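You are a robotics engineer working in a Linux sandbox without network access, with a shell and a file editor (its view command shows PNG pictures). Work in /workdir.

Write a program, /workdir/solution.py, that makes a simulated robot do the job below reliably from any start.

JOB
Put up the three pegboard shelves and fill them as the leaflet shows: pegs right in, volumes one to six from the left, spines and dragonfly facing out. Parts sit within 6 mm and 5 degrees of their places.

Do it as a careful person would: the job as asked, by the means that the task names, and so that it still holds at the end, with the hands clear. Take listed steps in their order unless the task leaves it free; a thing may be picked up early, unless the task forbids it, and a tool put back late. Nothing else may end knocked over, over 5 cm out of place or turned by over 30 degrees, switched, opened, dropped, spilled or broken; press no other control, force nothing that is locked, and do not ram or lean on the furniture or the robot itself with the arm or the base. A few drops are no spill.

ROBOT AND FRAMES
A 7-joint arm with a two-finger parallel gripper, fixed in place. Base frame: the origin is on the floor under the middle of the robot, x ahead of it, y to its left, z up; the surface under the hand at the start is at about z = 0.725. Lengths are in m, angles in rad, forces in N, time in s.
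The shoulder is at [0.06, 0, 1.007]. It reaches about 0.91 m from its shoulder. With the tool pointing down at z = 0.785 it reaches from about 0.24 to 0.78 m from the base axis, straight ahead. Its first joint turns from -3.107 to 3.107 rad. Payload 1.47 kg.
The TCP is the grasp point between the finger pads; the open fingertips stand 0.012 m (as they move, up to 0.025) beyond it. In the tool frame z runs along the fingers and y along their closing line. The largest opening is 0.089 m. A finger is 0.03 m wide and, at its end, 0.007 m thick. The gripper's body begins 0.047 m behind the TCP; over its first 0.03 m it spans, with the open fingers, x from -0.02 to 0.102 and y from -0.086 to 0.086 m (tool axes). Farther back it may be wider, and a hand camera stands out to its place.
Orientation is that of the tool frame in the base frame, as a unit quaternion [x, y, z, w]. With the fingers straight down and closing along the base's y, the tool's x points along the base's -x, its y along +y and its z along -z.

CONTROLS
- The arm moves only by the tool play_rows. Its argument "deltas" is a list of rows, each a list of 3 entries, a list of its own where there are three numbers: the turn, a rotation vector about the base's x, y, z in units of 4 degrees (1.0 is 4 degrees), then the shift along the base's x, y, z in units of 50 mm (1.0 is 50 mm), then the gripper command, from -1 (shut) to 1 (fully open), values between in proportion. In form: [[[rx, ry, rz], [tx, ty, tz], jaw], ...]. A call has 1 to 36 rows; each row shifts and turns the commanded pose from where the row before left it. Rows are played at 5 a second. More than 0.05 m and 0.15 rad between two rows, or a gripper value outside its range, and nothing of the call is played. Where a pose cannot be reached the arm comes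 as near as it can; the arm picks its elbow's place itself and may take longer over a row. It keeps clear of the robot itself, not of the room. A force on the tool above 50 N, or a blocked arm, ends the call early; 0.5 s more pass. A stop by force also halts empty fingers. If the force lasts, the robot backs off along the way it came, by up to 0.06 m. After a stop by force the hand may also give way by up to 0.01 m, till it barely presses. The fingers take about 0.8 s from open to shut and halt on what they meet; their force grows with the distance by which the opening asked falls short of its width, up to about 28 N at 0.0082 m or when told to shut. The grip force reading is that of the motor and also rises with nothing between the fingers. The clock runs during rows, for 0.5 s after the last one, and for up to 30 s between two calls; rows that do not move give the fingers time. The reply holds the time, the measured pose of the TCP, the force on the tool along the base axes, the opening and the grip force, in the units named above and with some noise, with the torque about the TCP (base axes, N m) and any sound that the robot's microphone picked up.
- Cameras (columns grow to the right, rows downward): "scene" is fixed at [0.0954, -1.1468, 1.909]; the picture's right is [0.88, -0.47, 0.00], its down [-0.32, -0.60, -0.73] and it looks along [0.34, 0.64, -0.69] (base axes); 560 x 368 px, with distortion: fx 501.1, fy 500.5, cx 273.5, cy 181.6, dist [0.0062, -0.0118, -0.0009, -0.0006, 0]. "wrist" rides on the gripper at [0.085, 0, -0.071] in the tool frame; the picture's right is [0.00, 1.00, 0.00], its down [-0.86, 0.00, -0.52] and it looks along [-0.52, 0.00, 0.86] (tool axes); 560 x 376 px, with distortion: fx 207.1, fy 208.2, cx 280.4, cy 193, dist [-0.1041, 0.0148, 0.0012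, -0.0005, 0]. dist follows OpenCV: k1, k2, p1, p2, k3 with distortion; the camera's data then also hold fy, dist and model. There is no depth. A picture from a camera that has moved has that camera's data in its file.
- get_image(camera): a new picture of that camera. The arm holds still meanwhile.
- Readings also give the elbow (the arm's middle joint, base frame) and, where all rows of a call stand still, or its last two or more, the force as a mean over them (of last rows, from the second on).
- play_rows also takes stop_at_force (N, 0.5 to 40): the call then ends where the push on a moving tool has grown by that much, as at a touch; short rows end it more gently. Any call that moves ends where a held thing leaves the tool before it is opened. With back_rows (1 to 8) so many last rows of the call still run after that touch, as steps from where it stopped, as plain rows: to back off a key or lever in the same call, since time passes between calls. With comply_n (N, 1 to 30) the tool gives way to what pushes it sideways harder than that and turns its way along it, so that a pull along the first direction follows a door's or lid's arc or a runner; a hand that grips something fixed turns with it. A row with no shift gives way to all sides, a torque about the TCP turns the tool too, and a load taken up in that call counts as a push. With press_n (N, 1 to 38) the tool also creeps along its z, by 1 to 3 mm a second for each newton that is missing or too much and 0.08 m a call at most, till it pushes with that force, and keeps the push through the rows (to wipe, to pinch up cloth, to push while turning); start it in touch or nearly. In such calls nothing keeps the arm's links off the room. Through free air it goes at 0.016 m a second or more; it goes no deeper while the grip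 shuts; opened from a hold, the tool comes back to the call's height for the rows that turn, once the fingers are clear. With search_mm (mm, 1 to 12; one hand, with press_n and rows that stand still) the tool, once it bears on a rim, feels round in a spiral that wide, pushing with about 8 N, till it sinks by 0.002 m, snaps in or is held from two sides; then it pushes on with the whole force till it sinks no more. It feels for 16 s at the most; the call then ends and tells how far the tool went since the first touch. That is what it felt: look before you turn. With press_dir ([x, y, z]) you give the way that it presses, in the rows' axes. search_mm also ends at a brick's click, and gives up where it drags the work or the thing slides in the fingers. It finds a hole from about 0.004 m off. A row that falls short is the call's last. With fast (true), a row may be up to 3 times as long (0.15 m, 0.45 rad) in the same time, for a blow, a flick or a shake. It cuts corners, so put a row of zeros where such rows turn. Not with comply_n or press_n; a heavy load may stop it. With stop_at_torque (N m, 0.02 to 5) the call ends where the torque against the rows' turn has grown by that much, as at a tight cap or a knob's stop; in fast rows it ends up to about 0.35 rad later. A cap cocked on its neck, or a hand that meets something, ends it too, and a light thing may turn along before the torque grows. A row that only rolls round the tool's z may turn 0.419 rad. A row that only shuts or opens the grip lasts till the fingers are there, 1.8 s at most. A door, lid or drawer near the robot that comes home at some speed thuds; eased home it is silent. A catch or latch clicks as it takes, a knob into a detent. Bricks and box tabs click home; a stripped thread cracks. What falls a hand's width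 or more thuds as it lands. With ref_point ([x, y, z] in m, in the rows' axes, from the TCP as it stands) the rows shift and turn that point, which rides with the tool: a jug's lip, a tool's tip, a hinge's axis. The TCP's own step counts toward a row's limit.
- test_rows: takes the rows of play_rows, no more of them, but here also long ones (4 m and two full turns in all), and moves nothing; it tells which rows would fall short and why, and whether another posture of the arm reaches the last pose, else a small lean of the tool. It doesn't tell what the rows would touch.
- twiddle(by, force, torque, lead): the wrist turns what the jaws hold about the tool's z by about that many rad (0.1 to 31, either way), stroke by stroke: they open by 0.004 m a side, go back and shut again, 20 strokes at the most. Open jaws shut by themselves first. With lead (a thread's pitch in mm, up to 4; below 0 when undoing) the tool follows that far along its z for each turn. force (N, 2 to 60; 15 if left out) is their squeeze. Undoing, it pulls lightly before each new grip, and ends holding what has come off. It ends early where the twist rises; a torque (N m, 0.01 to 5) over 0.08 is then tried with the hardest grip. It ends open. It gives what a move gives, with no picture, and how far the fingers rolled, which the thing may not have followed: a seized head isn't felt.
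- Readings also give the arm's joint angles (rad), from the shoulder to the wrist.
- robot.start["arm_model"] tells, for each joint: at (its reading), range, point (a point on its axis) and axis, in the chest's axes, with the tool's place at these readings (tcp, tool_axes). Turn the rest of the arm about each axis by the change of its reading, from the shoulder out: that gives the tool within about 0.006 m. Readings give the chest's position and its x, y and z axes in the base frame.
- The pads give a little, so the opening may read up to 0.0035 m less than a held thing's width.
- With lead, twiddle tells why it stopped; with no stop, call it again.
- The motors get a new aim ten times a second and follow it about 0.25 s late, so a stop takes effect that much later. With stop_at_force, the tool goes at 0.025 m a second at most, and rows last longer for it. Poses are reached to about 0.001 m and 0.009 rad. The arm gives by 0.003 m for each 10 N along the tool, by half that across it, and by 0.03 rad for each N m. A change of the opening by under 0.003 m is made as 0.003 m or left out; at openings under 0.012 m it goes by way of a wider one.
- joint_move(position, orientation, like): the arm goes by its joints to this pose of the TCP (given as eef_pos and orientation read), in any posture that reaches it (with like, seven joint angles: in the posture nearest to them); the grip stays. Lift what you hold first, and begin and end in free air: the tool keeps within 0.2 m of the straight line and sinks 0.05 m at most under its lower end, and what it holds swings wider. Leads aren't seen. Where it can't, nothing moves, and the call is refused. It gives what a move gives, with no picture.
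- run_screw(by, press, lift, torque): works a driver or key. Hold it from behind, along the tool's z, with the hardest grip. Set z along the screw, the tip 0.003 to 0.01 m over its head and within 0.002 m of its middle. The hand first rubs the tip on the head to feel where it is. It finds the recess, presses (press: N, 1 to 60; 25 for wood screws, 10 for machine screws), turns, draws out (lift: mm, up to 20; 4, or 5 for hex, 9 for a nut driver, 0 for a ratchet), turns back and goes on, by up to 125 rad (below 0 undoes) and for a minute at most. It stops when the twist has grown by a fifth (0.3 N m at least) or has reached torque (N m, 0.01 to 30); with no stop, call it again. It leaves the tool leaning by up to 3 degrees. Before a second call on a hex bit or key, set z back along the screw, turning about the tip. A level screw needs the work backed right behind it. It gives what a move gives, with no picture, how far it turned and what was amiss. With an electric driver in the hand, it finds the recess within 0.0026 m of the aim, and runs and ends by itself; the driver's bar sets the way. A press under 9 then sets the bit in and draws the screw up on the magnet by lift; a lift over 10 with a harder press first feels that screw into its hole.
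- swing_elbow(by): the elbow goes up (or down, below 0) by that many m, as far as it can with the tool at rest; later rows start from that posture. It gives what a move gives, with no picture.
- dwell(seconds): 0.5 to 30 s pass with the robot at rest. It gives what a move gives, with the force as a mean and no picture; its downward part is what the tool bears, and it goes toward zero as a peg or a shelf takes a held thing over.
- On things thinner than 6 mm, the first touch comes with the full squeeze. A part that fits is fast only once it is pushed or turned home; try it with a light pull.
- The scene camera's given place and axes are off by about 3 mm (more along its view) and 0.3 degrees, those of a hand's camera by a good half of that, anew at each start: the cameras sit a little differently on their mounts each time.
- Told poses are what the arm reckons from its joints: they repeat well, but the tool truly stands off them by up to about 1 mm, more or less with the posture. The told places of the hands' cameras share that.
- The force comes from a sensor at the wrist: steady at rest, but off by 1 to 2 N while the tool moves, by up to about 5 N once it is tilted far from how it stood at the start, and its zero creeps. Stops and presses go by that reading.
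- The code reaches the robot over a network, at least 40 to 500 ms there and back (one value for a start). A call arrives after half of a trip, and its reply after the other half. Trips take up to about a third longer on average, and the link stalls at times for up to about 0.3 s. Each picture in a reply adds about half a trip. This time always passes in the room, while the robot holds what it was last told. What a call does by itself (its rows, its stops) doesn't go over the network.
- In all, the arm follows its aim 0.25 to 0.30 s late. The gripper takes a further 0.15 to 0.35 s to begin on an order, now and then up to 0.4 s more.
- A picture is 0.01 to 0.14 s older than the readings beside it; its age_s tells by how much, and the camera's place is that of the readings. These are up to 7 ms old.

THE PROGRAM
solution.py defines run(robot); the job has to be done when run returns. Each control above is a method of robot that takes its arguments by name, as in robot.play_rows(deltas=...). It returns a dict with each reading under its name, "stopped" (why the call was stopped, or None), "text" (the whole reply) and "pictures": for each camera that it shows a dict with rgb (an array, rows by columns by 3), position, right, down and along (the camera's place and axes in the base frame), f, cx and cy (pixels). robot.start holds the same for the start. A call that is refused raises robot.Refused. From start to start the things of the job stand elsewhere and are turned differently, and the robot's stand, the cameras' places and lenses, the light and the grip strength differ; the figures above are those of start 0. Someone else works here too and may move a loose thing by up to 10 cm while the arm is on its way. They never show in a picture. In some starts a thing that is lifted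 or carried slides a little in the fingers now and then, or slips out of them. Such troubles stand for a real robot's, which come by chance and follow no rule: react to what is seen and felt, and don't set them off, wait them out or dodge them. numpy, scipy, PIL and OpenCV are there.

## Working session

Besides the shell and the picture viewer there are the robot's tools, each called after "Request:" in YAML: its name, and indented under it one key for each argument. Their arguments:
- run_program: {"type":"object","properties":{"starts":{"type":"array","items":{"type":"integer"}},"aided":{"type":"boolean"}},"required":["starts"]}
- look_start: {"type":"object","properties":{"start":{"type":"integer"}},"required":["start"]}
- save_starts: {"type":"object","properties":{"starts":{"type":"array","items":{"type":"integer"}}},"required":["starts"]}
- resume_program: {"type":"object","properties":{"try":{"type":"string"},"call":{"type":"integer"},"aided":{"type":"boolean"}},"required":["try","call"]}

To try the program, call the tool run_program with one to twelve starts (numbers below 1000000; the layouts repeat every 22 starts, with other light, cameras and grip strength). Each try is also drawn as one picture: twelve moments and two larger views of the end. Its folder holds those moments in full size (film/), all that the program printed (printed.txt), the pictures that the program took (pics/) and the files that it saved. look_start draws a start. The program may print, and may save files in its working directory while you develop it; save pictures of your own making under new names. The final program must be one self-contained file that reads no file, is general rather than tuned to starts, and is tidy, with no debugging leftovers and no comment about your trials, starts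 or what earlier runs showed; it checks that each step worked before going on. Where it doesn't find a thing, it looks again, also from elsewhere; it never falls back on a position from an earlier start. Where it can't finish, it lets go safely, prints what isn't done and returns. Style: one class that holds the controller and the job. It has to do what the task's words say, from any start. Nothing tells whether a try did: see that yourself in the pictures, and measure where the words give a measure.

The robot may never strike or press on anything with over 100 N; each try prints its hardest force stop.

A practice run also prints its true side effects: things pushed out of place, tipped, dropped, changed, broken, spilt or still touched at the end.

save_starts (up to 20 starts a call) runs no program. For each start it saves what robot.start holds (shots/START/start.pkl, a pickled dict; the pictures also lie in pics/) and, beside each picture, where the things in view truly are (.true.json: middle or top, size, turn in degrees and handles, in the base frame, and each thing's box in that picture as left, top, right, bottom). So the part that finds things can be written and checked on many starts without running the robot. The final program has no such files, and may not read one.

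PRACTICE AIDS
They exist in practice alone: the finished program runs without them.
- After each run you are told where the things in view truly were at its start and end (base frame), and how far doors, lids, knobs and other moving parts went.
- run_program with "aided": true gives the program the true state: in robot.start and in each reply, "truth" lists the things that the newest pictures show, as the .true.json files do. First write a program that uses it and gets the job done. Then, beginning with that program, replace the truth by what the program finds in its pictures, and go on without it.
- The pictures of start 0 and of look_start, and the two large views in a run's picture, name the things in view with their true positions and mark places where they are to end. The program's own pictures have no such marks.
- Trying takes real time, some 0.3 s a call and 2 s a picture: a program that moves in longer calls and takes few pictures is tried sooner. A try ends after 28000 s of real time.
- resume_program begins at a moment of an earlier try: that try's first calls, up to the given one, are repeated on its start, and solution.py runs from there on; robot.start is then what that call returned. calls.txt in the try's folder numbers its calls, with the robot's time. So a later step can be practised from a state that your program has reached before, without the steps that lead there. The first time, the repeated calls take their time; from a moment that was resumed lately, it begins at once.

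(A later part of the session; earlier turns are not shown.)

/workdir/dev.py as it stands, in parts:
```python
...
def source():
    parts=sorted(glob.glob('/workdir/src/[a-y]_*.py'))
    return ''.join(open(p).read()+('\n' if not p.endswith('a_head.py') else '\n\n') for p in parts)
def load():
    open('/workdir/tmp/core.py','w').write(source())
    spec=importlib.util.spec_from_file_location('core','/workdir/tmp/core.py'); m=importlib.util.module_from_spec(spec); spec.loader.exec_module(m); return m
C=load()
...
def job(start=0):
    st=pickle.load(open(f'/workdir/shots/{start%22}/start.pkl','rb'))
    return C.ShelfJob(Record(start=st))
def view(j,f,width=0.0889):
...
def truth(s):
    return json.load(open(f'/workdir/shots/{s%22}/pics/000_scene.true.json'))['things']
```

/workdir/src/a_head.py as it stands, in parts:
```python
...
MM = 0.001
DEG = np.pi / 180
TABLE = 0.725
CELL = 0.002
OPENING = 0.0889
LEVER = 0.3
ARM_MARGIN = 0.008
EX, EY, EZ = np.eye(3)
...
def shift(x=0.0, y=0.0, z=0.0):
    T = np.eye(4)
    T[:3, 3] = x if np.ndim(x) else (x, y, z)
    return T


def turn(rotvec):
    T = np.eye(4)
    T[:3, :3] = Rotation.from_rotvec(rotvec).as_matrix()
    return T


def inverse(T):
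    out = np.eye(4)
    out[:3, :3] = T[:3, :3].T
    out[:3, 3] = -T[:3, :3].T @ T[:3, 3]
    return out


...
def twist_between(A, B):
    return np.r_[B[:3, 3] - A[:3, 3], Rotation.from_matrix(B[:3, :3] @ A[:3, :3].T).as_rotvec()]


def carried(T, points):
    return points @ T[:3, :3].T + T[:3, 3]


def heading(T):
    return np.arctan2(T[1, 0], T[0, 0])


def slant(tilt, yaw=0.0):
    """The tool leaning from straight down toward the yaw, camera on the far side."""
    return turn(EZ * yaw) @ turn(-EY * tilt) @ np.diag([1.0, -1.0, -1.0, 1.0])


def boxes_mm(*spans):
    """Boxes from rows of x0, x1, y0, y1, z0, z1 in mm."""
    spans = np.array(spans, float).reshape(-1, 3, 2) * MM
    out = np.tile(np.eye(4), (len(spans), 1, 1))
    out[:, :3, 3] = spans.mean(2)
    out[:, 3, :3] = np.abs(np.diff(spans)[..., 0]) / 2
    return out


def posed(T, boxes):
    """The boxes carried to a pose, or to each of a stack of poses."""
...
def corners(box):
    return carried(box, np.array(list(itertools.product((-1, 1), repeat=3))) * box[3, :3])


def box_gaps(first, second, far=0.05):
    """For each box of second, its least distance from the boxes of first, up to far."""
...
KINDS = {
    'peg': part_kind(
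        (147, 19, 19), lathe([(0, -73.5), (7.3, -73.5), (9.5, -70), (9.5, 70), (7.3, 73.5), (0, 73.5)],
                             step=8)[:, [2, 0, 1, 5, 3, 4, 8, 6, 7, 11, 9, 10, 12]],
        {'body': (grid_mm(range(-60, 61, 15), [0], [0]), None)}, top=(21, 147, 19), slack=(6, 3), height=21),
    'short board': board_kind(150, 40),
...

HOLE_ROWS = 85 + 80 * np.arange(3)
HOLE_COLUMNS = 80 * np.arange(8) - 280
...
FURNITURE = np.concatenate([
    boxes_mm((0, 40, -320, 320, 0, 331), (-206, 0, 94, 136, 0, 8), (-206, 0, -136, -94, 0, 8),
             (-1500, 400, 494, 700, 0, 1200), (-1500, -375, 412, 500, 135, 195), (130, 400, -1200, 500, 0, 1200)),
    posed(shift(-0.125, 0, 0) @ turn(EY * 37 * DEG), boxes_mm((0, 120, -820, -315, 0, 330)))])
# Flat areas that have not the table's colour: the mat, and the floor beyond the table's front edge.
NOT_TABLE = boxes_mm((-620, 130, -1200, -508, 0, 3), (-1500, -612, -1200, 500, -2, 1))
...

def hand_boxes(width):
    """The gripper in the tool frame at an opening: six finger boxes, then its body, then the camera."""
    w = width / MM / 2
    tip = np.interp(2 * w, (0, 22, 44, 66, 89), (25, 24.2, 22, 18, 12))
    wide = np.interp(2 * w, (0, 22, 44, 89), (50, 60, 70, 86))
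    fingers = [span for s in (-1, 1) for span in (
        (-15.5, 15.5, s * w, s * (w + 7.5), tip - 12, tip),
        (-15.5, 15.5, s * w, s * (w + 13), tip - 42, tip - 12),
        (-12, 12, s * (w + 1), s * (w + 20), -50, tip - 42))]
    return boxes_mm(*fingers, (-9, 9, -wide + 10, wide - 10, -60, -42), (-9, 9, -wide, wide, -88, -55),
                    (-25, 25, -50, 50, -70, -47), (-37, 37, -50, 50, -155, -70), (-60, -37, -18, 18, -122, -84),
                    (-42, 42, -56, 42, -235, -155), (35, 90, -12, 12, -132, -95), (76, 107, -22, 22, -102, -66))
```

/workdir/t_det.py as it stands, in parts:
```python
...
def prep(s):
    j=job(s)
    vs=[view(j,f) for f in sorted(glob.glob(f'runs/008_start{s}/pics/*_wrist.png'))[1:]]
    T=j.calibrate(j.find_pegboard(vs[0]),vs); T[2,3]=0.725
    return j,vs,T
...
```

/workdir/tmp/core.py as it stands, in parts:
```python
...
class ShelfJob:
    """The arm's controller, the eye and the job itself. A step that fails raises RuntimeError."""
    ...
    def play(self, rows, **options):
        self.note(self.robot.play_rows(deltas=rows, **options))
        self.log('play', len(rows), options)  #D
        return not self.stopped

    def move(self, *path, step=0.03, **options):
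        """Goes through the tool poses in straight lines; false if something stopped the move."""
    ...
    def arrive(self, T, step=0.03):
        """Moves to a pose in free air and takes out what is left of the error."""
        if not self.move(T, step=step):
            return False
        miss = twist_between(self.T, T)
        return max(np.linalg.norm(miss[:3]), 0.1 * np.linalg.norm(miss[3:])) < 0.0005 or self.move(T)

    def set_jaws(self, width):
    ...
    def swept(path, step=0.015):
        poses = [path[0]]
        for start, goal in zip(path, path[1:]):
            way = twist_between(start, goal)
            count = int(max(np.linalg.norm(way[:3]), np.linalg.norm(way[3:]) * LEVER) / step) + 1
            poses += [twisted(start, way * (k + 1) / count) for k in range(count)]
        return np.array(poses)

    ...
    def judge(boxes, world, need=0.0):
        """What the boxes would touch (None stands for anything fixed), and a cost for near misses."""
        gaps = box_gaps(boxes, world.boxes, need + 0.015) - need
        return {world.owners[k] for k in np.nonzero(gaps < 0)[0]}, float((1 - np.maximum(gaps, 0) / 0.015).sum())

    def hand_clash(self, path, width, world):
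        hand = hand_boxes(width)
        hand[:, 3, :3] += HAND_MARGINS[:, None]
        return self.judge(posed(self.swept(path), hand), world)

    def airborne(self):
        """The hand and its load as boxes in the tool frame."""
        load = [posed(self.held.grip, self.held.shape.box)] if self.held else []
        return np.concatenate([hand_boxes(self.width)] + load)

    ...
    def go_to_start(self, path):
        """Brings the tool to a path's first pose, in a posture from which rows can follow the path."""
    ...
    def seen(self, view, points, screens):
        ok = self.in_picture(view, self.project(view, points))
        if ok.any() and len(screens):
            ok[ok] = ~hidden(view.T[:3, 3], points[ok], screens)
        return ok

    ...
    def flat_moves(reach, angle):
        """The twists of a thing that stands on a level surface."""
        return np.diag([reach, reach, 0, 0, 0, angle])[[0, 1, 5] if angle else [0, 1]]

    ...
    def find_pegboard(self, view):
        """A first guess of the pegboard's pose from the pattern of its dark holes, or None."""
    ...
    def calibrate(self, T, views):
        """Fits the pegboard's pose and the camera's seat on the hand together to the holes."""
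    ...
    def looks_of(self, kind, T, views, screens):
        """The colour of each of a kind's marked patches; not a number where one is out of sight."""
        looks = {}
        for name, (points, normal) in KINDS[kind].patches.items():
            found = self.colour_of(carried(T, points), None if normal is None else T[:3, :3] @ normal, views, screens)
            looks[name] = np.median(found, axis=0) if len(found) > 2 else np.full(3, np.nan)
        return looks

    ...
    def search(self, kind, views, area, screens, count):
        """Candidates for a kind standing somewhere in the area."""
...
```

View /workdir/tmp/m.png

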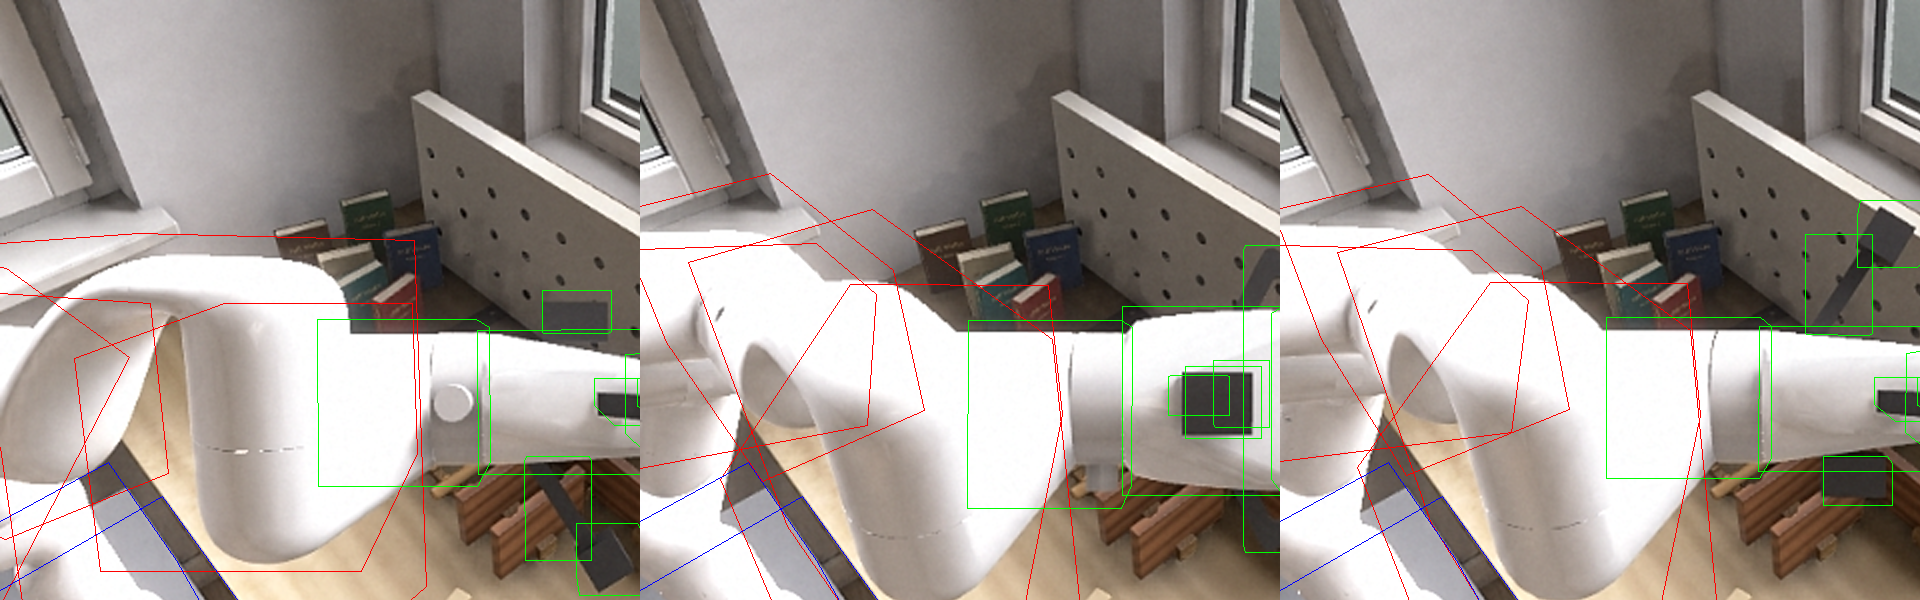

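```bash
cd /workdir && python - <<'E'
s=open('/workdir/src/a_head.py').read()
s=s.replace('''HOLE_ROWS =''','''

def grasp(point, tilt, yaw, width, cost, final=False):
    """A way to hold a part: the tool's pose in its frame. Final ones also serve to put it in its place."""
    return Record(T=shift(np.array(point) * MM) @ slant(tilt * DEG, yaw * DEG), width=width * MM, cost=cost, final=final)


def lead(tilt):
    """How far, in mm, a finger's foremost corner stands ahead of the TCP."""
    return 24 * np.sin(tilt * DEG) + 15.5 * np.cos(tilt * DEG)


BOARD_GRASPS = [Record(T=shift(-0.0385) @ turn(EZ * yaw * DEG) @ turn(EY * np.pi / 2) @ turn(EZ * roll * DEG),
                       width=0.016, cost=abs(yaw) / 40, final=True)
                for yaw in (0, 15, -15, 30, -30, 45, -45) for roll in (90, -90)]
GRASPS = {
    'peg': [grasp((-17, 0, 13), tilt, 0, 19, abs(tilt - 48) / 15, True) for tilt in (40, 48, 56)],
    'short board': BOARD_GRASPS,
    'long board': BOARD_GRASPS,
    'book': [grasp((-17 - lead(tilt), 0, 46), tilt, 0, 22, abs(tilt - 25) / 40, True) for tilt in (5, 18, 30, 45)]
            + [grasp((x, 0, 48), tilt, yaw, 22, abs(x) / 60 + abs(tilt) / 80)
               for x in (-24, 0, 24) for tilt in (-20, 0, 20, 40) for yaw in (0, 180)]
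            + [grasp((x, 0, 77.5), 0, yaw, 22, 3) for x in (-20, 0, 20) for yaw in (0, 180)],
    'bookend': [grasp((-12, -1, 4), tilt, 0, 38, abs(tilt - 60) / 30, True) for tilt in (48, 60, 72)]
               + [grasp((lead(tilt) + 2, -1, 4), tilt, 180, 38, abs(tilt - 72) / 30, True) for tilt in (60, 72)]
               + [grasp((0, -4, 14), tilt, yaw, 48, abs(tilt) / 80) for tilt in (-20, 0, 20, 40) for yaw in (90, 270)]
               + [grasp((0, -2, 14), tilt, yaw, 36, 2) for tilt in (0, 25) for yaw in (0, 180)],
    'frame': [grasp((-5, 0, 16), tilt, 0, 68, abs(tilt - 52) / 30, True) for tilt in (52, 62)]
             + [grasp((0, 0, 26), tilt, yaw, width, abs(tilt) / 80)
                for tilt in (-20, 0, 20, 40) for yaw, width in ((0, 68), (180, 68), (90, 22), (270, 22))],
    'vase': [grasp((-4, 0, z), tilt, 0, 22, cost, tilt > 30)
             for tilt, z, cost in ((50, 46, 0), (60, 42, 0.3), (38, 48, 0.3), (20, 48, 0.3), (0, 45, 0.5))],
    'plant': [grasp((-5, 0, z), tilt, 0, 48, cost, tilt > 30)
              for tilt, z, cost in ((55, -2, 0), (65, -2, 0.3), (42, 0, 0.3), (25, 4, 1), (5, 6, 2))],
}
# Turns about its own z that leave a part looking the same.
SYMMETRY = {'peg': 2, 'short board': 2, 'long board': 2, 'vase': 18, 'plant': 18}
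COVERS = np.log([(45, 65, 125), (50, 95, 62), (145, 45, 45), (205, 195, 165), (35, 115, 115), (95, 62, 45)])

# The leaflet, step by step: name, kind, place of the middle in the pegboard's frame (mm), turn (degrees).
LEAFLET = (
    [(f'peg {k + 1}', 'peg', (-37.5, y, z), 0)
     for k, (y, z) in enumerate(((280, 165), (200, 165), (120, 85), (-120, 85), (-200, 245), (-280, 245)))]
    + [('left board', 'short board', (-53.5, 240, 177.5), 0), ('right board', 'short board', (-53.5, -240, 257.5), 0),
       ('long board', 'long board', (-53.5, 0, 97.5), 0), ('left bookend', 'bookend', (-53, 90, 145.5), 0)]
    + [(f'volume {k + 1}', 'book', (-53, 58 - 23.2 * k, 170.5), 0) for k in range(6)]
    + [('right bookend', 'bookend', (-53, -90, 145.5), 180), ('plant', 'plant', (-53.5, -240, 305.5), 0),
       ('frame', 'frame', (-38, 270, 229.5), 0), ('vase', 'vase', (-58.4, 200, 233), 0)])

HOLE_ROWS =''',1)
s=s.replace("OPENING = 0.0889\n","OPENING = 0.0889\nCRUISE = 0.93\n")
s=s.replace("\n\ndef boxes_mm",'''

def moved(T, x=0.0, y=0.0, z=0.0):
    return shift(x, y, z) @ T


def raised(T, height):
    """The pose, lifted to the height if it is lower."""
    return moved(T, z=max(0.0, height - T[2, 3]))


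def boxes_mm''',1)
s=s.replace("\n\ndef hand_boxes",'''CAMERA = np.array([0.085, 0, -0.071])


def hand_boxes''',1).replace("* MM\nCAMERA","* MM\nCAMERA").replace("* MMCAMERA","* MM\nCAMERA")
open('/workdir/src/a_head.py','w').write(s)
E
grep -n "CAMERA" src/a_head.py
cat > src/e_survey.py <<'E'
    # ------------------------------------------------------------------ survey

    def look_from(self, eye, tilt, yaw=0.0, roll=0.0):
        """Takes a picture with the camera at a place; None if the arm cannot get there."""
        T = slant(tilt * DEG, yaw * DEG) @ turn(EZ * roll * DEG)
        T[:3, 3] = eye - T[:3, :3] @ CAMERA
        if self.judge(posed(T, self.airborne()), self.world(), 0.015)[0]:
            return None
        try:
            self.go_to_start([T])
        except RuntimeError:
            return None
        return self.look()

    def locate_pegboard(self):
        """Finds the pegboard, which also places the furniture round it."""
        for y in (0.0, -0.12, 0.1):
            view = self.look_from(np.array([0.5, y, 1.2]), 60)
            guess = view and self.find_pegboard(view)
            if guess is not None:
                break
        else:
            raise RuntimeError('the pegboard was not found')
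        bare = self.fixed
        self.fixed = np.concatenate([bare, posed(guess, np.concatenate([FURNITURE, CLUTTER]))])
        views = [view] + [self.look_from(carried(guess, np.array(eye) * MM), *angles) for eye, angles in (
            ((-230, 120, 370), (50, 10, -80)), ((-170, 0, 300), (85, 0, 0)), ((-230, -120, 370), (50, -10, 80)))]
        return bare, guess, [view for view in views if view]

    def survey(self):
        """Finds the pegboard and all parts from a sweep over the table."""
        bare, guess, views = self.locate_pegboard()
        sweep = [(x, y) for k, y in enumerate((-380, -170, 40, 210, 350)) for x in (-450, -290, -110)[::(-1) ** k]]
        views += filter(None, [self.look_from(carried(guess, np.array([x, y, 385]) * MM), 22 + (x > -200) * 6)
                               for x, y in sweep])
        self.board = self.calibrate(guess, views)
        self.fixed = np.concatenate([bare, posed(self.board, FURNITURE)])
        self.log('pegboard', self.board[:3, 3].round(4), heading(self.board), twist_between(np.eye(4), self.mount).round(4), self.cast)  #D
        self.things = [Record(name=name, kind=kind, shape=KINDS[kind], T=None, placed=False, movable=False, grip=None,
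                              goal=self.board @ shift(np.array(place) * MM) @ turn(EZ * yaw * DEG))
                       for name, kind, place, yaw in LEAFLET]
        self.find_all(views)

    def screens(self, *left_out):
        """Everything that hides or confuses a part on the table."""
        return np.concatenate([self.world(*left_out).boxes[1:], posed(self.board, NOT_TABLE)])

    def table_area(self):
        return (self.board[0, 3] - 0.6, self.board[1, 3] - 0.56), (self.board[0, 3] + 0.11, self.board[1, 3] + 0.49)

    def best_fits(self, kind, count, views, area, screens, spots=12):
        """Up to count good candidates that stand in nothing else."""
        found, solid = [], screens[screens[:, 3, :3].min(1) > 0.0045]
        for fit in self.search(kind, views, area, screens, spots):
            box = posed(fit.T, KINDS[kind].box)
            if len(found) < count and fit.merit > 0.34 and box_gaps(box, solid).min() > -0.012:
                found.append(fit)
                solid = np.concatenate([solid, box])
        return found

    def find_all(self, views):
        for kind in ('book', 'long board', 'short board', 'peg', 'vase', 'plant', 'bookend', 'frame'):
            things = [thing for thing in self.things if thing.kind == kind]
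            fits = self.best_fits(kind, len(things), views, self.table_area(), self.screens())
            if kind == 'book':
                things = self.tell_volumes(things, fits)
            elif kind == 'bookend':
                fits.sort(key=lambda fit: -fit.T[0, 0])
            else:
                fits.sort(key=lambda fit: -fit.T[1, 3])
            for thing, fit in zip(things, fits):
                thing.T, thing.movable = fit.T, kind not in ('peg', 'long board', 'short board')
                self.log('found', thing.name, fit.T[:3, 3].round(4), round(heading(fit.T) / DEG, 1), round(fit.merit, 2))  #D
        for thing in self.things:
            if thing.T is not None and not thing.movable:
                self.fixed = np.concatenate([self.fixed, posed(thing.T, HOLDERS[thing.kind])])

    def tell_volumes(self, books, fits):
        """The volumes that the fits show, told apart by their covers; also turns each fit spine to the front."""
        costs = np.zeros((len(fits), len(books)))
        for row, fit in zip(costs, fits):
            others = np.concatenate([self.screens()] + [posed(other.T, KINDS['book'].box)
                                                        for other in fits if other is not fit])
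            if fit.T[0, 0] < 0:
                fit.T = fit.T @ turn(EZ * np.pi)
            looks = self.looks_of('book', fit.T, fit.views, others)
            if looks['spine'].mean() > looks['pages'].mean() + 0.5 and np.std(looks['pages'] - looks['body']) > 0.12:
                fit.T = fit.T @ turn(EZ * np.pi)
            sides = [looks[side] for side in ('left', 'right') if not np.isnan(looks[side][0])] or [looks['spine']]
            miss = np.nan_to_num(np.mean(sides, axis=0) - looks['body']) - (COVERS - np.log([235, 230, 215]))
            row[:] = np.std(miss, axis=1) + 0.1 * np.abs(miss.mean(1) + 0.3)
            self.log('cover', fit.T[:2, 3].round(3), (np.mean(sides, axis=0) - looks['body']).round(2), row.round(2))  #D
        return [books[k] for k in linear_sum_assignment(costs)[1]]
E
cat > src/f_handle.py <<'E'
    # ---------------------------------------------------------------- planning

    def forward(self, distance):
        """A shift toward the pegboard."""
        return self.board[:3, 0] * distance

    def on_board(self, T, x=0.0, y=0.0, z=0.0):
        """The pose shifted along the pegboard's axes."""
        return moved(T, self.board[:3, :3] @ (x, y, z))

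    def pick_path(self, T, hold):
        """Where to look from, the pose over the grasp, and the grasp."""
        at = T @ hold.T
        look = at.copy()
        look[:3, 3] = T[:3, 3] - at[:3, :3] @ (0.03, 0, 0.15)
        over = moved(at, z=max(0.06, TABLE + 0.165 - corners(posed(T, hold.box)[0])[:, 2].min()))
        return [raised(look, max(CRUISE, over[2, 3] - 0.02)), over, at]

    def picks(self, thing, final):
        """The ways to take a thing that touch nothing fixed, the cheapest first."""
        world, count, found = self.world(thing), SYMMETRY.get(thing.kind, 1), []
        for hold, k in itertools.product(GRASPS[thing.kind], range(count)):
            if final and not hold.final:
                continue
            hold.box = thing.shape.box
            T = thing.T @ turn(EZ * 2 * np.pi * k / count)
            path = self.pick_path(T, hold)
            if path[2][2, 2] > 0.05:
                continue
            for room, extra in ((0.016, 0.0), (0.009, 1.0)):
                opening = min(hold.width + room, OPENING)
                touched, near = self.hand_clash(path, opening, world)
                if None not in touched:
                    found.append(Record(T=T, hold=hold, path=path, opening=opening, blockers=touched,
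                                        cost=hold.cost + extra + 0.5 * near + 10 * len(touched)))
                if not touched:
                    break
        return sorted(found, key=lambda pick: pick.cost)

    def place_path(self, thing, T, grip):
        """The tool's way in to leave a thing at T, and its way out."""
        at = T @ inverse(grip)
        if T[2, 3] - thing.shape.half[2] < TABLE + 0.03:
            return [moved(at, z=0.165), moved(at, z=0.025), at], moved(at, z=0.165)
        if thing.kind == 'peg':
            near = self.on_board(at, x=-0.056)
            return [raised(self.on_board(at, x=-0.14), CRUISE), near, at], self.on_board(at, x=-0.09, z=0.06)
        if thing.kind.endswith('board'):
            return [self.on_board(at, x=-0.13, z=max(0.03, 0.98 - at[2, 3])), self.on_board(at, x=-0.02, z=0.025),
                    at], self.on_board(at, x=-0.07)
        side = -0.007 if thing.kind == 'book' or thing.name == 'right bookend' else 0.0
        return [self.on_board(at, -0.12, side, 0.06), self.on_board(at, 0, side, 0.025), at], self.on_board(
            at, x=-0.1, z=0.07)

    def rate_place(self, thing, T, hold):
        """What stands in the way of leaving a thing at T, and a cost; None if that cannot be done."""
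        world = self.world(thing)
        way_in, way_out = self.place_path(thing, T, inverse(hold.T))
        touched, near = self.hand_clash(way_in + [way_out], min(hold.width + 0.012, OPENING), world)
        load = posed(self.swept(way_in[:2]), posed(inverse(hold.T), thing.shape.box))
        touched |= self.judge(load, world, -0.002)[0]
        if None in touched:
            return None
        return Record(T=T, path=way_in + [way_out], blockers=touched, cost=0.5 * near)

    def with_arm(self, option, world):
        """Adds what the arm makes of an option's path; false if it cannot follow it."""
        if not hasattr(option, 'reachable'):
            postures = self.postures(option.path, world)
            option.reachable = bool(postures)
            if postures:
                option.blockers = option.blockers | postures[0][0]
                option.arm = postures[0][1]
        return option.reachable

    def cheapest(self, thing, pairs):
        """The best of (pick, place) pairs once the arm is considered, or None."""
        def price(pick, place):
            return (pick.cost + place.cost + 10 * len((pick.blockers | place.blockers)) - 10 * getattr(pick, 'paid', 0))

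        world, best, tried = self.world(thing), None, 0
        for pick, _ in pairs:
            pick.paid = getattr(pick, 'paid', len(pick.blockers))
        for pick, place in sorted(pairs, key=lambda pair: price(*pair)):
            if best and (price(pick, place) + 1.5 > best.cost or tried > 12):
                break
            if self.with_arm(pick, world) and self.with_arm(place, world):
                tried += 1
                cost = price(pick, place) + pick.arm + place.arm
                if best is None or cost < best.cost:
                    best = Record(pick=pick, place=place, cost=cost, blockers=pick.blockers | place.blockers)
        return best

    def final_places(self, thing, hold):
        """Leaving the thing in its place, or standing proud of it where the fingers have no room there."""
        for proud in {'book': (0, 0.032), 'bookend': (0, 0.047)}.get(thing.kind, (0,)):
            place = self.rate_place(thing, self.on_board(thing.goal, x=-proud), hold)
            if place:
                place.cost += 2 * bool(proud)
                return [place]
        return []

    def plan_final(self, thing):
        places, pairs = {}, []
        for pick in self.picks(thing, True):
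            if id(pick.hold) not in places:
                places[id(pick.hold)] = self.final_places(thing, pick.hold)
            pairs += [(pick, place) for place in places[id(pick.hold)]]
        return self.cheapest(thing, pairs)

    def free_spots(self, thing):
        """Poses on the table, away from the work and from other things, with the thing's front to the robot."""
        world, found = self.world(thing), []
        for x, y in itertools.product(np.arange(-530, -170, 35), np.arange(-800, 330, 35)):
            spot = carried(self.board, np.array([x, y, 0]) * MM)
            away = spot[:2] - self.points[0, :2]
            if abs(y + 510) < 60 or not 0.3 < np.linalg.norm(away) < 0.78:
                continue
            yaw = np.arctan2(away[1], away[0]) + heading(thing.goal) - heading(self.board)
            T = shift(*spot[:2], TABLE + thing.shape.half[2]) @ turn(EZ * yaw)
            room = box_gaps(posed(moved(T, z=0.001), thing.shape.box), world.boxes[1:], 0.08).min()
            if room > 0.04:
                found.append((60 * (0.08 - room) + 8 * abs(np.linalg.norm(away) - 0.6) + 4 * (y > -400)
                              + 0.5 * (y < -510), T))
        return sorted(found, key=lambda entry: entry[0])

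    def plan_aside(self, thing, for_regrip):
        """A plan to take a thing to a free spot; for a regrip, to one from which it can go to its place."""
        picks, here, best = self.picks(thing, False), thing.T, None
        for cost, T in self.free_spots(thing)[:14]:
            if for_regrip:
                thing.T = T
                onward = self.plan_final(thing)
                thing.T = here
                if onward is None or onward.pick.blockers:
                    continue
            pairs = []
            for pick in [pick for pick in picks if getattr(pick, 'reachable', True)][:40]:
                place = self.rate_place(thing, T, pick.hold)
                if place and not place.blockers:
                    place.cost += cost
                    pairs.append((pick, place))
            plan = self.cheapest(thing, pairs)
            if plan and (best is None or plan.cost < best.cost):
                best = plan
            if best and len(best.blockers) <= min(len(pick.blockers) for pick in picks
                                                  if getattr(pick, 'reachable', True)):
                break
        return best

    # ---------------------------------------------------------------- handling

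    def named(self, name):
        return next(thing for thing in self.things if thing.name == name)

    def check_load(self):
        """Raises if what was held has left the fingers."""
        thing = self.held
        if thing and self.width < self.held_width - 0.006:
            thing.T, thing.last, self.held = None, self.T @ thing.grip, None
            raise RuntimeError(f'the {thing.name} slipped out of the fingers')

    def carry(self, *path, **options):
        if not self.move(*path, **options):
            self.check_load()
            raise RuntimeError(f'a move was stopped: {self.stopped}')
        self.check_load()

    def refit(self, thing, views, reach=0.008, angle=5 * DEG):
        """Fits a standing thing anew near where it is thought to be."""
        moves = self.flat_moves(reach, 0 if thing.kind in ('vase', 'plant') else angle)
        fit = self.fit(thing.shape.edges, thing.T, views, self.world(thing).boxes[1:], moves)
        self.log('refit', thing.name, (twist_between(thing.T, fit.T) * ([1000] * 3 + [57.3] * 3)).round(1), round(fit.score, 2), round(fit.count), fit.spread.round(2))  #D
        return fit

    def pick_up(self, thing, pick):
        """Takes a thing after a last look at it."""
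        self.go_to_start(pick.path)
        self.set_jaws(OPENING)
        thing.T = pick.T
        fit = self.refit(thing, [self.look()])
        if fit.score < 0.25:
            thing.T, thing.last = None, thing.T
            raise RuntimeError(f'the {thing.name} is not where it was')
        thing.T = fit.T
        _, over, at = self.pick_path(thing.T, pick.hold)
        self.set_jaws(pick.opening)
        self.carry(over, step=0.04)
        if not (self.arrive(moved(at, z=0.05)) and self.move(at, step=0.006, stop_at_force=8) and self.arrive(at)):
            self.move(over)
            raise RuntimeError(f'the fingers met something at the {thing.name}')
        self.set_jaws(0)
        self.play([self.row()] * 2)
        if abs(self.width - pick.hold.width + 0.001) > 0.005:
            self.set_jaws(pick.opening)
            self.move(over)
            raise RuntimeError(f'the {thing.name} was not gripped')
        thing.grip = inverse(pick.hold.T)
        self.held, self.held_width, thing.placed = thing, self.width, False
        self.carry(moved(at, z=0.02), step=0.008)
        self.carry(over)
        self.play([self.row()] * 3)  #D

    def see_grip(self):
        """Looks how the held thing sits between the fingers now."""
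        thing, R = self.held, self.T[:3, :3]
        moves = np.zeros((3, 6))
        moves[0, :3], moves[1, :3], moves[2, 3:] = R[:, 0] * 0.01, R[:, 2] * 0.01, R[:, 1] * 8 * DEG
        T = self.T @ thing.grip
        fit = self.fit(thing.shape.edges, T, [self.look()], [], moves)
        self.log('grip', thing.name, (twist_between(T, fit.T) * ([1000] * 3 + [57.3] * 3)).round(1), round(fit.score, 2), round(fit.count), fit.spread.round(2))  #D

    def lower(self, at, under=0.002):
        """Lowers the load until it stands."""
        self.arrive(moved(at, z=0.005), step=0.015)
        self.check_load()
        self.move(moved(at, z=-under), step=0.001, stop_at_force=3)
        self.check_load()

    def let_go(self, way_out):
        thing = self.held
        thing.T, self.held = self.T @ thing.grip, None
        self.set_jaws(min(self.held_width + 0.014, OPENING))
        self.carry(way_out)

    def seat_peg(self, at):
        """Feeds the held peg into its hole."""
        self.arrive(self.on_board(at, x=-0.041))
        self.move(self.on_board(at, x=-0.026), step=0.002, stop_at_force=8)
        self.log('peg depth', 36 + 1000 * (self.T[0, 3] - at[0, 3]))  #D
        if (self.T[:3, 3] - at[:3, 3]) @ self.board[:3, 0] < -0.031:
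            self.play([self.row()] * 6, press_n=12, press_dir=self.board[:3, 0].tolist(), search_mm=5)
            self.log('search', self.reply['text'])  #D
        self.move(moved(self.T, self.forward((at[:3, 3] - self.T[:3, 3]) @ self.board[:3, 0] + 0.003)),
                  step=0.003, stop_at_force=25)
        self.log('peg depth', 36 + 1000 * (self.T[0, 3] - at[0, 3]))  #D
        self.play([self.row()] * 3)  #D
        self.play([self.row()] * 3)  #D

    def put_down(self, thing, T):
        way_in, _ = self.place_path(thing, T, thing.grip)
        self.go_to_start(way_in)
        self.carry(way_in[1])
        self.see_grip()
        way_in, way_out = self.place_path(thing, T, thing.grip)
        if thing.kind == 'peg':
            self.seat_peg(way_in[2])
        else:
            self.lower(way_in[2])
        self.log('released off', (twist_between(T, self.T @ thing.grip) * ([1000] * 3 + [57.3] * 3)).round(1))  #D
        self.let_go(way_out)
        if thing.kind != 'peg' and not thing.kind.endswith('board'):
            thing.T = shift(*thing.T[:2, 3], T[2, 3]) @ turn(EZ * heading(thing.T))

    def push_in(self, thing, height, gap, force):
        """Pushes a thing toward the pegboard, low at its front, until it is in its place."""
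        for _ in range(4):
            world, options = self.world(thing), []
            front = self.on_board(thing.goal, x=-thing.shape.half[0], z=height)[:3, 3]
            proud = (thing.goal[:3, 3] - thing.T[:3, 3]) @ self.board[:3, 0]
            front += self.board[:3, 1] * ((thing.T[:3, 3] - thing.goal[:3, 3]) @ self.board[:3, 1])
            for tilt in (55, 47, 65):
                at = slant(tilt * DEG, heading(self.board))
                at[:3, 3] = front - at[:3, :3] @ (0.0155, 0, 0.025)
                path = [self.on_board(at, x=-proud - 0.05, z=0.09), self.on_board(at, x=-proud - 0.012), at]
                touched = self.hand_clash(path[:2] + [self.on_board(at, x=-0.006)], gap, world)[0]
                option = Record(path=path, blockers=touched)
                if None not in touched and self.with_arm(option, world):
                    options.append(option)
            if not options:
                raise RuntimeError(f'the {thing.name} cannot be pushed in')
            option = min(options, key=lambda option: len(option.blockers))
            if not option.blockers:
                break
            for name in sorted(option.blockers):
                self.set_aside(self.named(name))
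        self.set_jaws(gap)
        self.go_to_start(option.path)
        self.arrive(option.path[1])
        self.move(self.on_board(option.path[2], x=0.004 * (force > 20)), step=0.003, stop_at_force=force)
        self.log('pushed', (twist_between(option.path[2], self.T) * ([1000] * 3 + [57.3] * 3)).round(1))  #D
        thing.T = self.on_board(thing.T, x=proud)
        self.carry(self.on_board(option.path[2], x=-0.02), self.on_board(option.path[2], x=-0.09, z=0.15))

    def set_aside(self, thing, for_regrip=False, waiting=()):
        """Moves a thing to a free spot, and first whatever is in the way of that."""
        for _ in range(4):
            plan = self.plan_aside(thing, for_regrip)
            if plan is None or plan.blockers & set(waiting):
                break
            self.log('aside', thing.name, plan.blockers, round(plan.cost, 1), plan.place.T[:2, 3].round(3))  #D
            if not plan.blockers:
                self.pick_up(thing, plan.pick)
                self.put_down(thing, plan.place.T)
                return
            for name in sorted(plan.blockers):
                self.set_aside(self.named(name), waiting=(*waiting, thing.name))
        raise RuntimeError(f'the {thing.name} cannot be set aside')

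    def bring(self, thing):
        """Takes a thing to its place."""
        for _ in range(6):
            plan = self.plan_final(thing)
            self.log('plan', thing.name, plan and (plan.blockers, round(plan.cost, 1)))  #D
            if plan and not plan.blockers:
                break
            if plan is None or (thing.movable and plan.pick.blockers - plan.place.blockers):
                self.set_aside(thing, for_regrip=True)
            else:
                for name in sorted(plan.blockers):
                    self.set_aside(self.named(name))
        else:
            raise RuntimeError(f'the way for the {thing.name} cannot be cleared')
        self.pick_up(thing, plan.pick)
        self.put_down(thing, plan.place.T)
        thing.movable = False
        self.refit(thing, [self.look()])
        if thing.kind == 'peg':
            self.push_in(thing, 0.0, 0.0, 36)
            self.refit(thing, [self.look()])
        elif np.linalg.norm(plan.place.T[:3, 3] - thing.goal[:3, 3]) > 0.01:
            self.push_in(thing, 0.024 - thing.shape.half[2], 0.0 if thing.kind == 'book' else 0.014, 15)
            thing.T = self.refit(thing, [self.look()]).T
        self.log('DONE', thing.name, (twist_between(thing.goal, thing.T) * ([1000] * 3 + [57.3] * 3)).round(1))  #D
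        thing.placed = True

    def clear_shelf_room(self):
        """Moves away what stands where the shelves will be, or so near that it could not be reached later."""
        shelves = np.concatenate([posed(thing.goal, thing.shape.box) for thing in self.things
                                  if thing.kind.endswith('board')])
        shelves[:, 3, 2] = 0.3
        for thing in self.things:
            if thing.movable and box_gaps(posed(thing.T, thing.shape.box), shelves).min() < 0.04:
                self.set_aside(thing)

    def work(self):
        self.survey()
        self.clear_shelf_room()
        for thing in self.things:
            self.bring(thing)
E
cat > src/z_tail.py <<'E'

    def log(self, *words):  #D
        with open('log.txt', 'a') as file:  #D
            r = self.reply  #D
            if words[0] in ('play', 'swing'):  #D
                print('   ', r['time_s'], *words, r['eef_pos'], r['joint angles'], 'F', r['wrist_force'], 'w', r['gripper_width'], r['gripper_force'], r['stopped'] or '', file=file)  #D
            else:  #D
                print(r['time_s'], *words, file=file)  #D


def run(robot):
    np.set_printoptions(suppress=True, linewidth=200)  #D
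    ShelfJob(robot).work()
E
python - <<'E'
s=open('/workdir/src/a_head.py').read()
s=s.replace("# Flat areas that",'''# The room that parts may take up before they have been seen.
CLUTTER = boxes_mm((-620, 100, -600, 490, 0, 135))
# What holds a peg or a board as it is handed out, in the part's frame.
HOLDERS = {'peg': boxes_mm((-47, -33, -27, 27, -21, -4), (33, 47, -27, 27, -21, -4)),
           'short board': boxes_mm((40, 58.5, -17, 17, -21, 21)), 'long board': boxes_mm((40, 58.5, -80, 80, -21, 21))}
# Flat areas that''')
open('/workdir/src/a_head.py','w').write(s)
s=open('/workdir/dev.py').read()
s=s.replace("[a-y]_*.py","[a-z]_*.py").replace("""    return ''.join(open(p).read()+('\\n' if not p.endswith('a_head.py') else '\\n\\n') for p in parts)""","""    return ''.join(open(p).read()+('\\n\\n' if p.endswith('a_head.py') else '' if 'z_' in p or p==parts[-2] else '\\n') for p in parts)""")
s=s.replace("    return C.ShelfJob(Record(start=st))","    j=C.ShelfJob(Record(start=st)); j.log=lambda *a:None\n    return j")
open('/workdir/dev.py','w').write(s)
E
cat > build.py <<'E'
import dev,sys,re
s=dev.source()
if len(sys.argv)>1 and sys.argv[1]=='final':
    s=''.join(l for l in s.splitlines(True) if not l.rstrip().endswith('#D'))
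    s=re.sub(r'\n{4,}','\n\n\n',s)
elif len(sys.argv)>1: s+=open(sys.argv[1]).read()
compile(s,'solution.py','exec'); open('/workdir/solution.py','w').write(s); print(len(s.splitlines()),'lines')
E
cat > mk_layouts.py <<'E'
from t_det import *
out={}
for s in range(12):
    j,vs,B=prep(s); j.board=B; j.fixed=np.concatenate([j.fixed,C.posed(B,C.FURNITURE)])
    j.log=lambda *a: print(*a) if a[0]=='cover' else None
    j.things=[Record(name=n,kind=k,shape=C.KINDS[k],T=None,placed=False,movable=False,grip=None,goal=B@C.shift(np.array(p)*.001)@C.turn(C.EZ*y*C.DEG)) for n,k,p,y in C.LEAFLET]
    j.log=lambda *a:None
    j.find_all(vs)
    tr={x['name'].split()[0]:x for x in truth(s)}
    bad=[c for k,c in enumerate('blue green red cream teal brown'.split()) if j.named(f'volume {k+1}').T is None or np.linalg.norm(j.named(f'volume {k+1}').T[:2,3]-tr[c]['centre'][:2])>.006 or abs((np.degrees(C.heading(j.named(f'volume {k+1}').T))-90-tr[c]['yaw']+180)%360-180)>3]
    print(s,'missing',[t.name for t in j.things if t.T is None],'wrong',bad,'grooves',[t.T[:3,2].round(1).tolist() for t in j.things if 'board' in t.kind])
    out[s]=dict(board=B,fixed=j.fixed,things={t.name:t.T for t in j.things})
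pickle.dump(out,open('tmp/layouts.pkl','wb'))
E
python mk_layouts.py
```

```text
329:CAMERA = np.array([0.085, 0, -0.071])
0 missing [] wrong [] grooves [[-0.0, -1.0, 0.0], [-0.0, 1.0, 0.0], [-1.0, -0.0, 0.0]]
1 missing [] wrong [] grooves [[0.0, -1.0, 0.0], [-0.0, 1.0, 0.0], [-1.0, -0.0, 0.0]]
2 missing [] wrong [] grooves [[-0.0, -1.0, 0.0], [0.0, -1.0, 0.0], [-1.0, 0.0, 0.0]]
3 missing [] wrong [] grooves [[-0.0, -1.0, 0.0], [0.0, -1.0, 0.0], [-1.0, 0.0, 0.0]]
4 missing [] wrong [] grooves [[0.0, -1.0, 0.0], [-0.0, 1.0, 0.0], [-1.0, -0.0, 0.0]]
5 missing [] wrong [] grooves [[-0.0, -1.0, 0.0], [-0.0, -1.0, 0.0], [-1.0, 0.0, 0.0]]
6 missing [] wrong [] grooves [[-0.0, -1.0, 0.0], [0.0, -1.0, 0.0], [-1.0, 0.0, 0.0]]
7 missing [] wrong [] grooves [[0.0, -1.0, 0.0], [-0.0, 1.0, 0.0], [-1.0, -0.0, 0.0]]
8 missing [] wrong [] grooves [[0.0, -1.0, 0.0], [0.0, -1.0, 0.0], [-1.0, -0.0, 0.0]]
9 missing ['right bookend'] wrong [] grooves [[-0.0, -1.0, 0.0], [0.0, -1.0, 0.0], [-1.0, 0.0, 0.0]]
10 missing ['right bookend'] wrong [] grooves [[-0.0, -1.0, 0.0], [0.0, -1.0, 0.0], [-1.0, -0.0, 0.0]]
11 missing [] wrong [] grooves [[-0.0, -1.0, 0.0], [-0.0, -1.0, 0.0], [-1.0, 0.0, 0.0]]
```

```bash
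cd /workdir && wc -l src/* && cat build.py dev.py
```

```text
  348 src/a_head.py
  280 src/b_init.py
  196 src/c_vision.py
  132 src/d_search.py
   93 src/e_survey.py
  340 src/f_handle.py
   13 src/z_tail.py
 1402 total
import dev,sys,re
s=dev.source()
if len(sys.argv)>1 and sys.argv[1]=='final':
    s=''.join(l for l in s.splitlines(True) if not l.rstrip().endswith('#D'))
    s=re.sub(r'\n{4,}','\n\n\n',s)
elif len(sys.argv)>1: s+=open(sys.argv[1]).read()
compile(s,'solution.py','exec'); open('/workdir/solution.py','w').write(s); print(len(s.splitlines()),'lines')
import glob,json,numpy as np,cv2,importlib.util,sys,os,pickle,warnings
from types import SimpleNamespace as Record
import viz
DY={}
for d,l in {0:(0,1,14,19,21),.05:(2,4,7,9,13),-.05:(5,6,8,10,11,12,15,16,18),-.1:(3,17,20)}.items():
    for s in l: DY[s]=d
def source():
    parts=sorted(glob.glob('/workdir/src/[a-z]_*.py'))
    return ''.join(open(p).read()+('\n\n' if p.endswith('a_head.py') else '' if 'z_' in p or p==parts[-2] else '\n') for p in parts)
def load():
    open('/workdir/tmp/core.py','w').write(source())
    spec=importlib.util.spec_from_file_location('core','/workdir/tmp/core.py'); m=importlib.util.module_from_spec(spec); spec.loader.exec_module(m); return m
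C=load()
CAM=np.eye(4); a=np.radians(31.2); CAM[:3,:3]=np.array([[0,1,0],[-np.cos(a),0,-np.sin(a)],[-np.sin(a),0,np.cos(a)]]).T; CAM[:3,3]=[0.0845,0,-0.0706]
def job(start=0):
    st=pickle.load(open(f'/workdir/shots/{start%22}/start.pkl','rb'))
    j=C.ShelfJob(Record(start=st)); j.log=lambda *a:None
    return j
def view(j,f,width=0.0889):
    p=viz.load(f); told=np.eye(4); told[:3]=np.array([p[k] for k in ('right','down','along','position')]).T
    j.T=told@C.inverse(CAM); j.width=width
    v=j.view_from(p); v.rgb=p['rgb']; v.file=f
    return v
def draw(j,v,items,k=2,screens=()):
    im=cv2.resize(v.rgb,None,fx=k,fy=k,interpolation=cv2.INTER_CUBIC)
    for edges,T,col in items:
        pk=j.edge_peaks(edges,T,v,screens,0.003)
        if pk:
            for u in (j.project(v,pk.points)+0.5)*k-0.5: cv2.circle(im,(int(round(u[0])),int(round(u[1]))),1 if k>2 else 0,col,-1)
    return im
def truth(s):
    return json.load(open(f'/workdir/shots/{s%22}/pics/000_scene.true.json'))['things']
```

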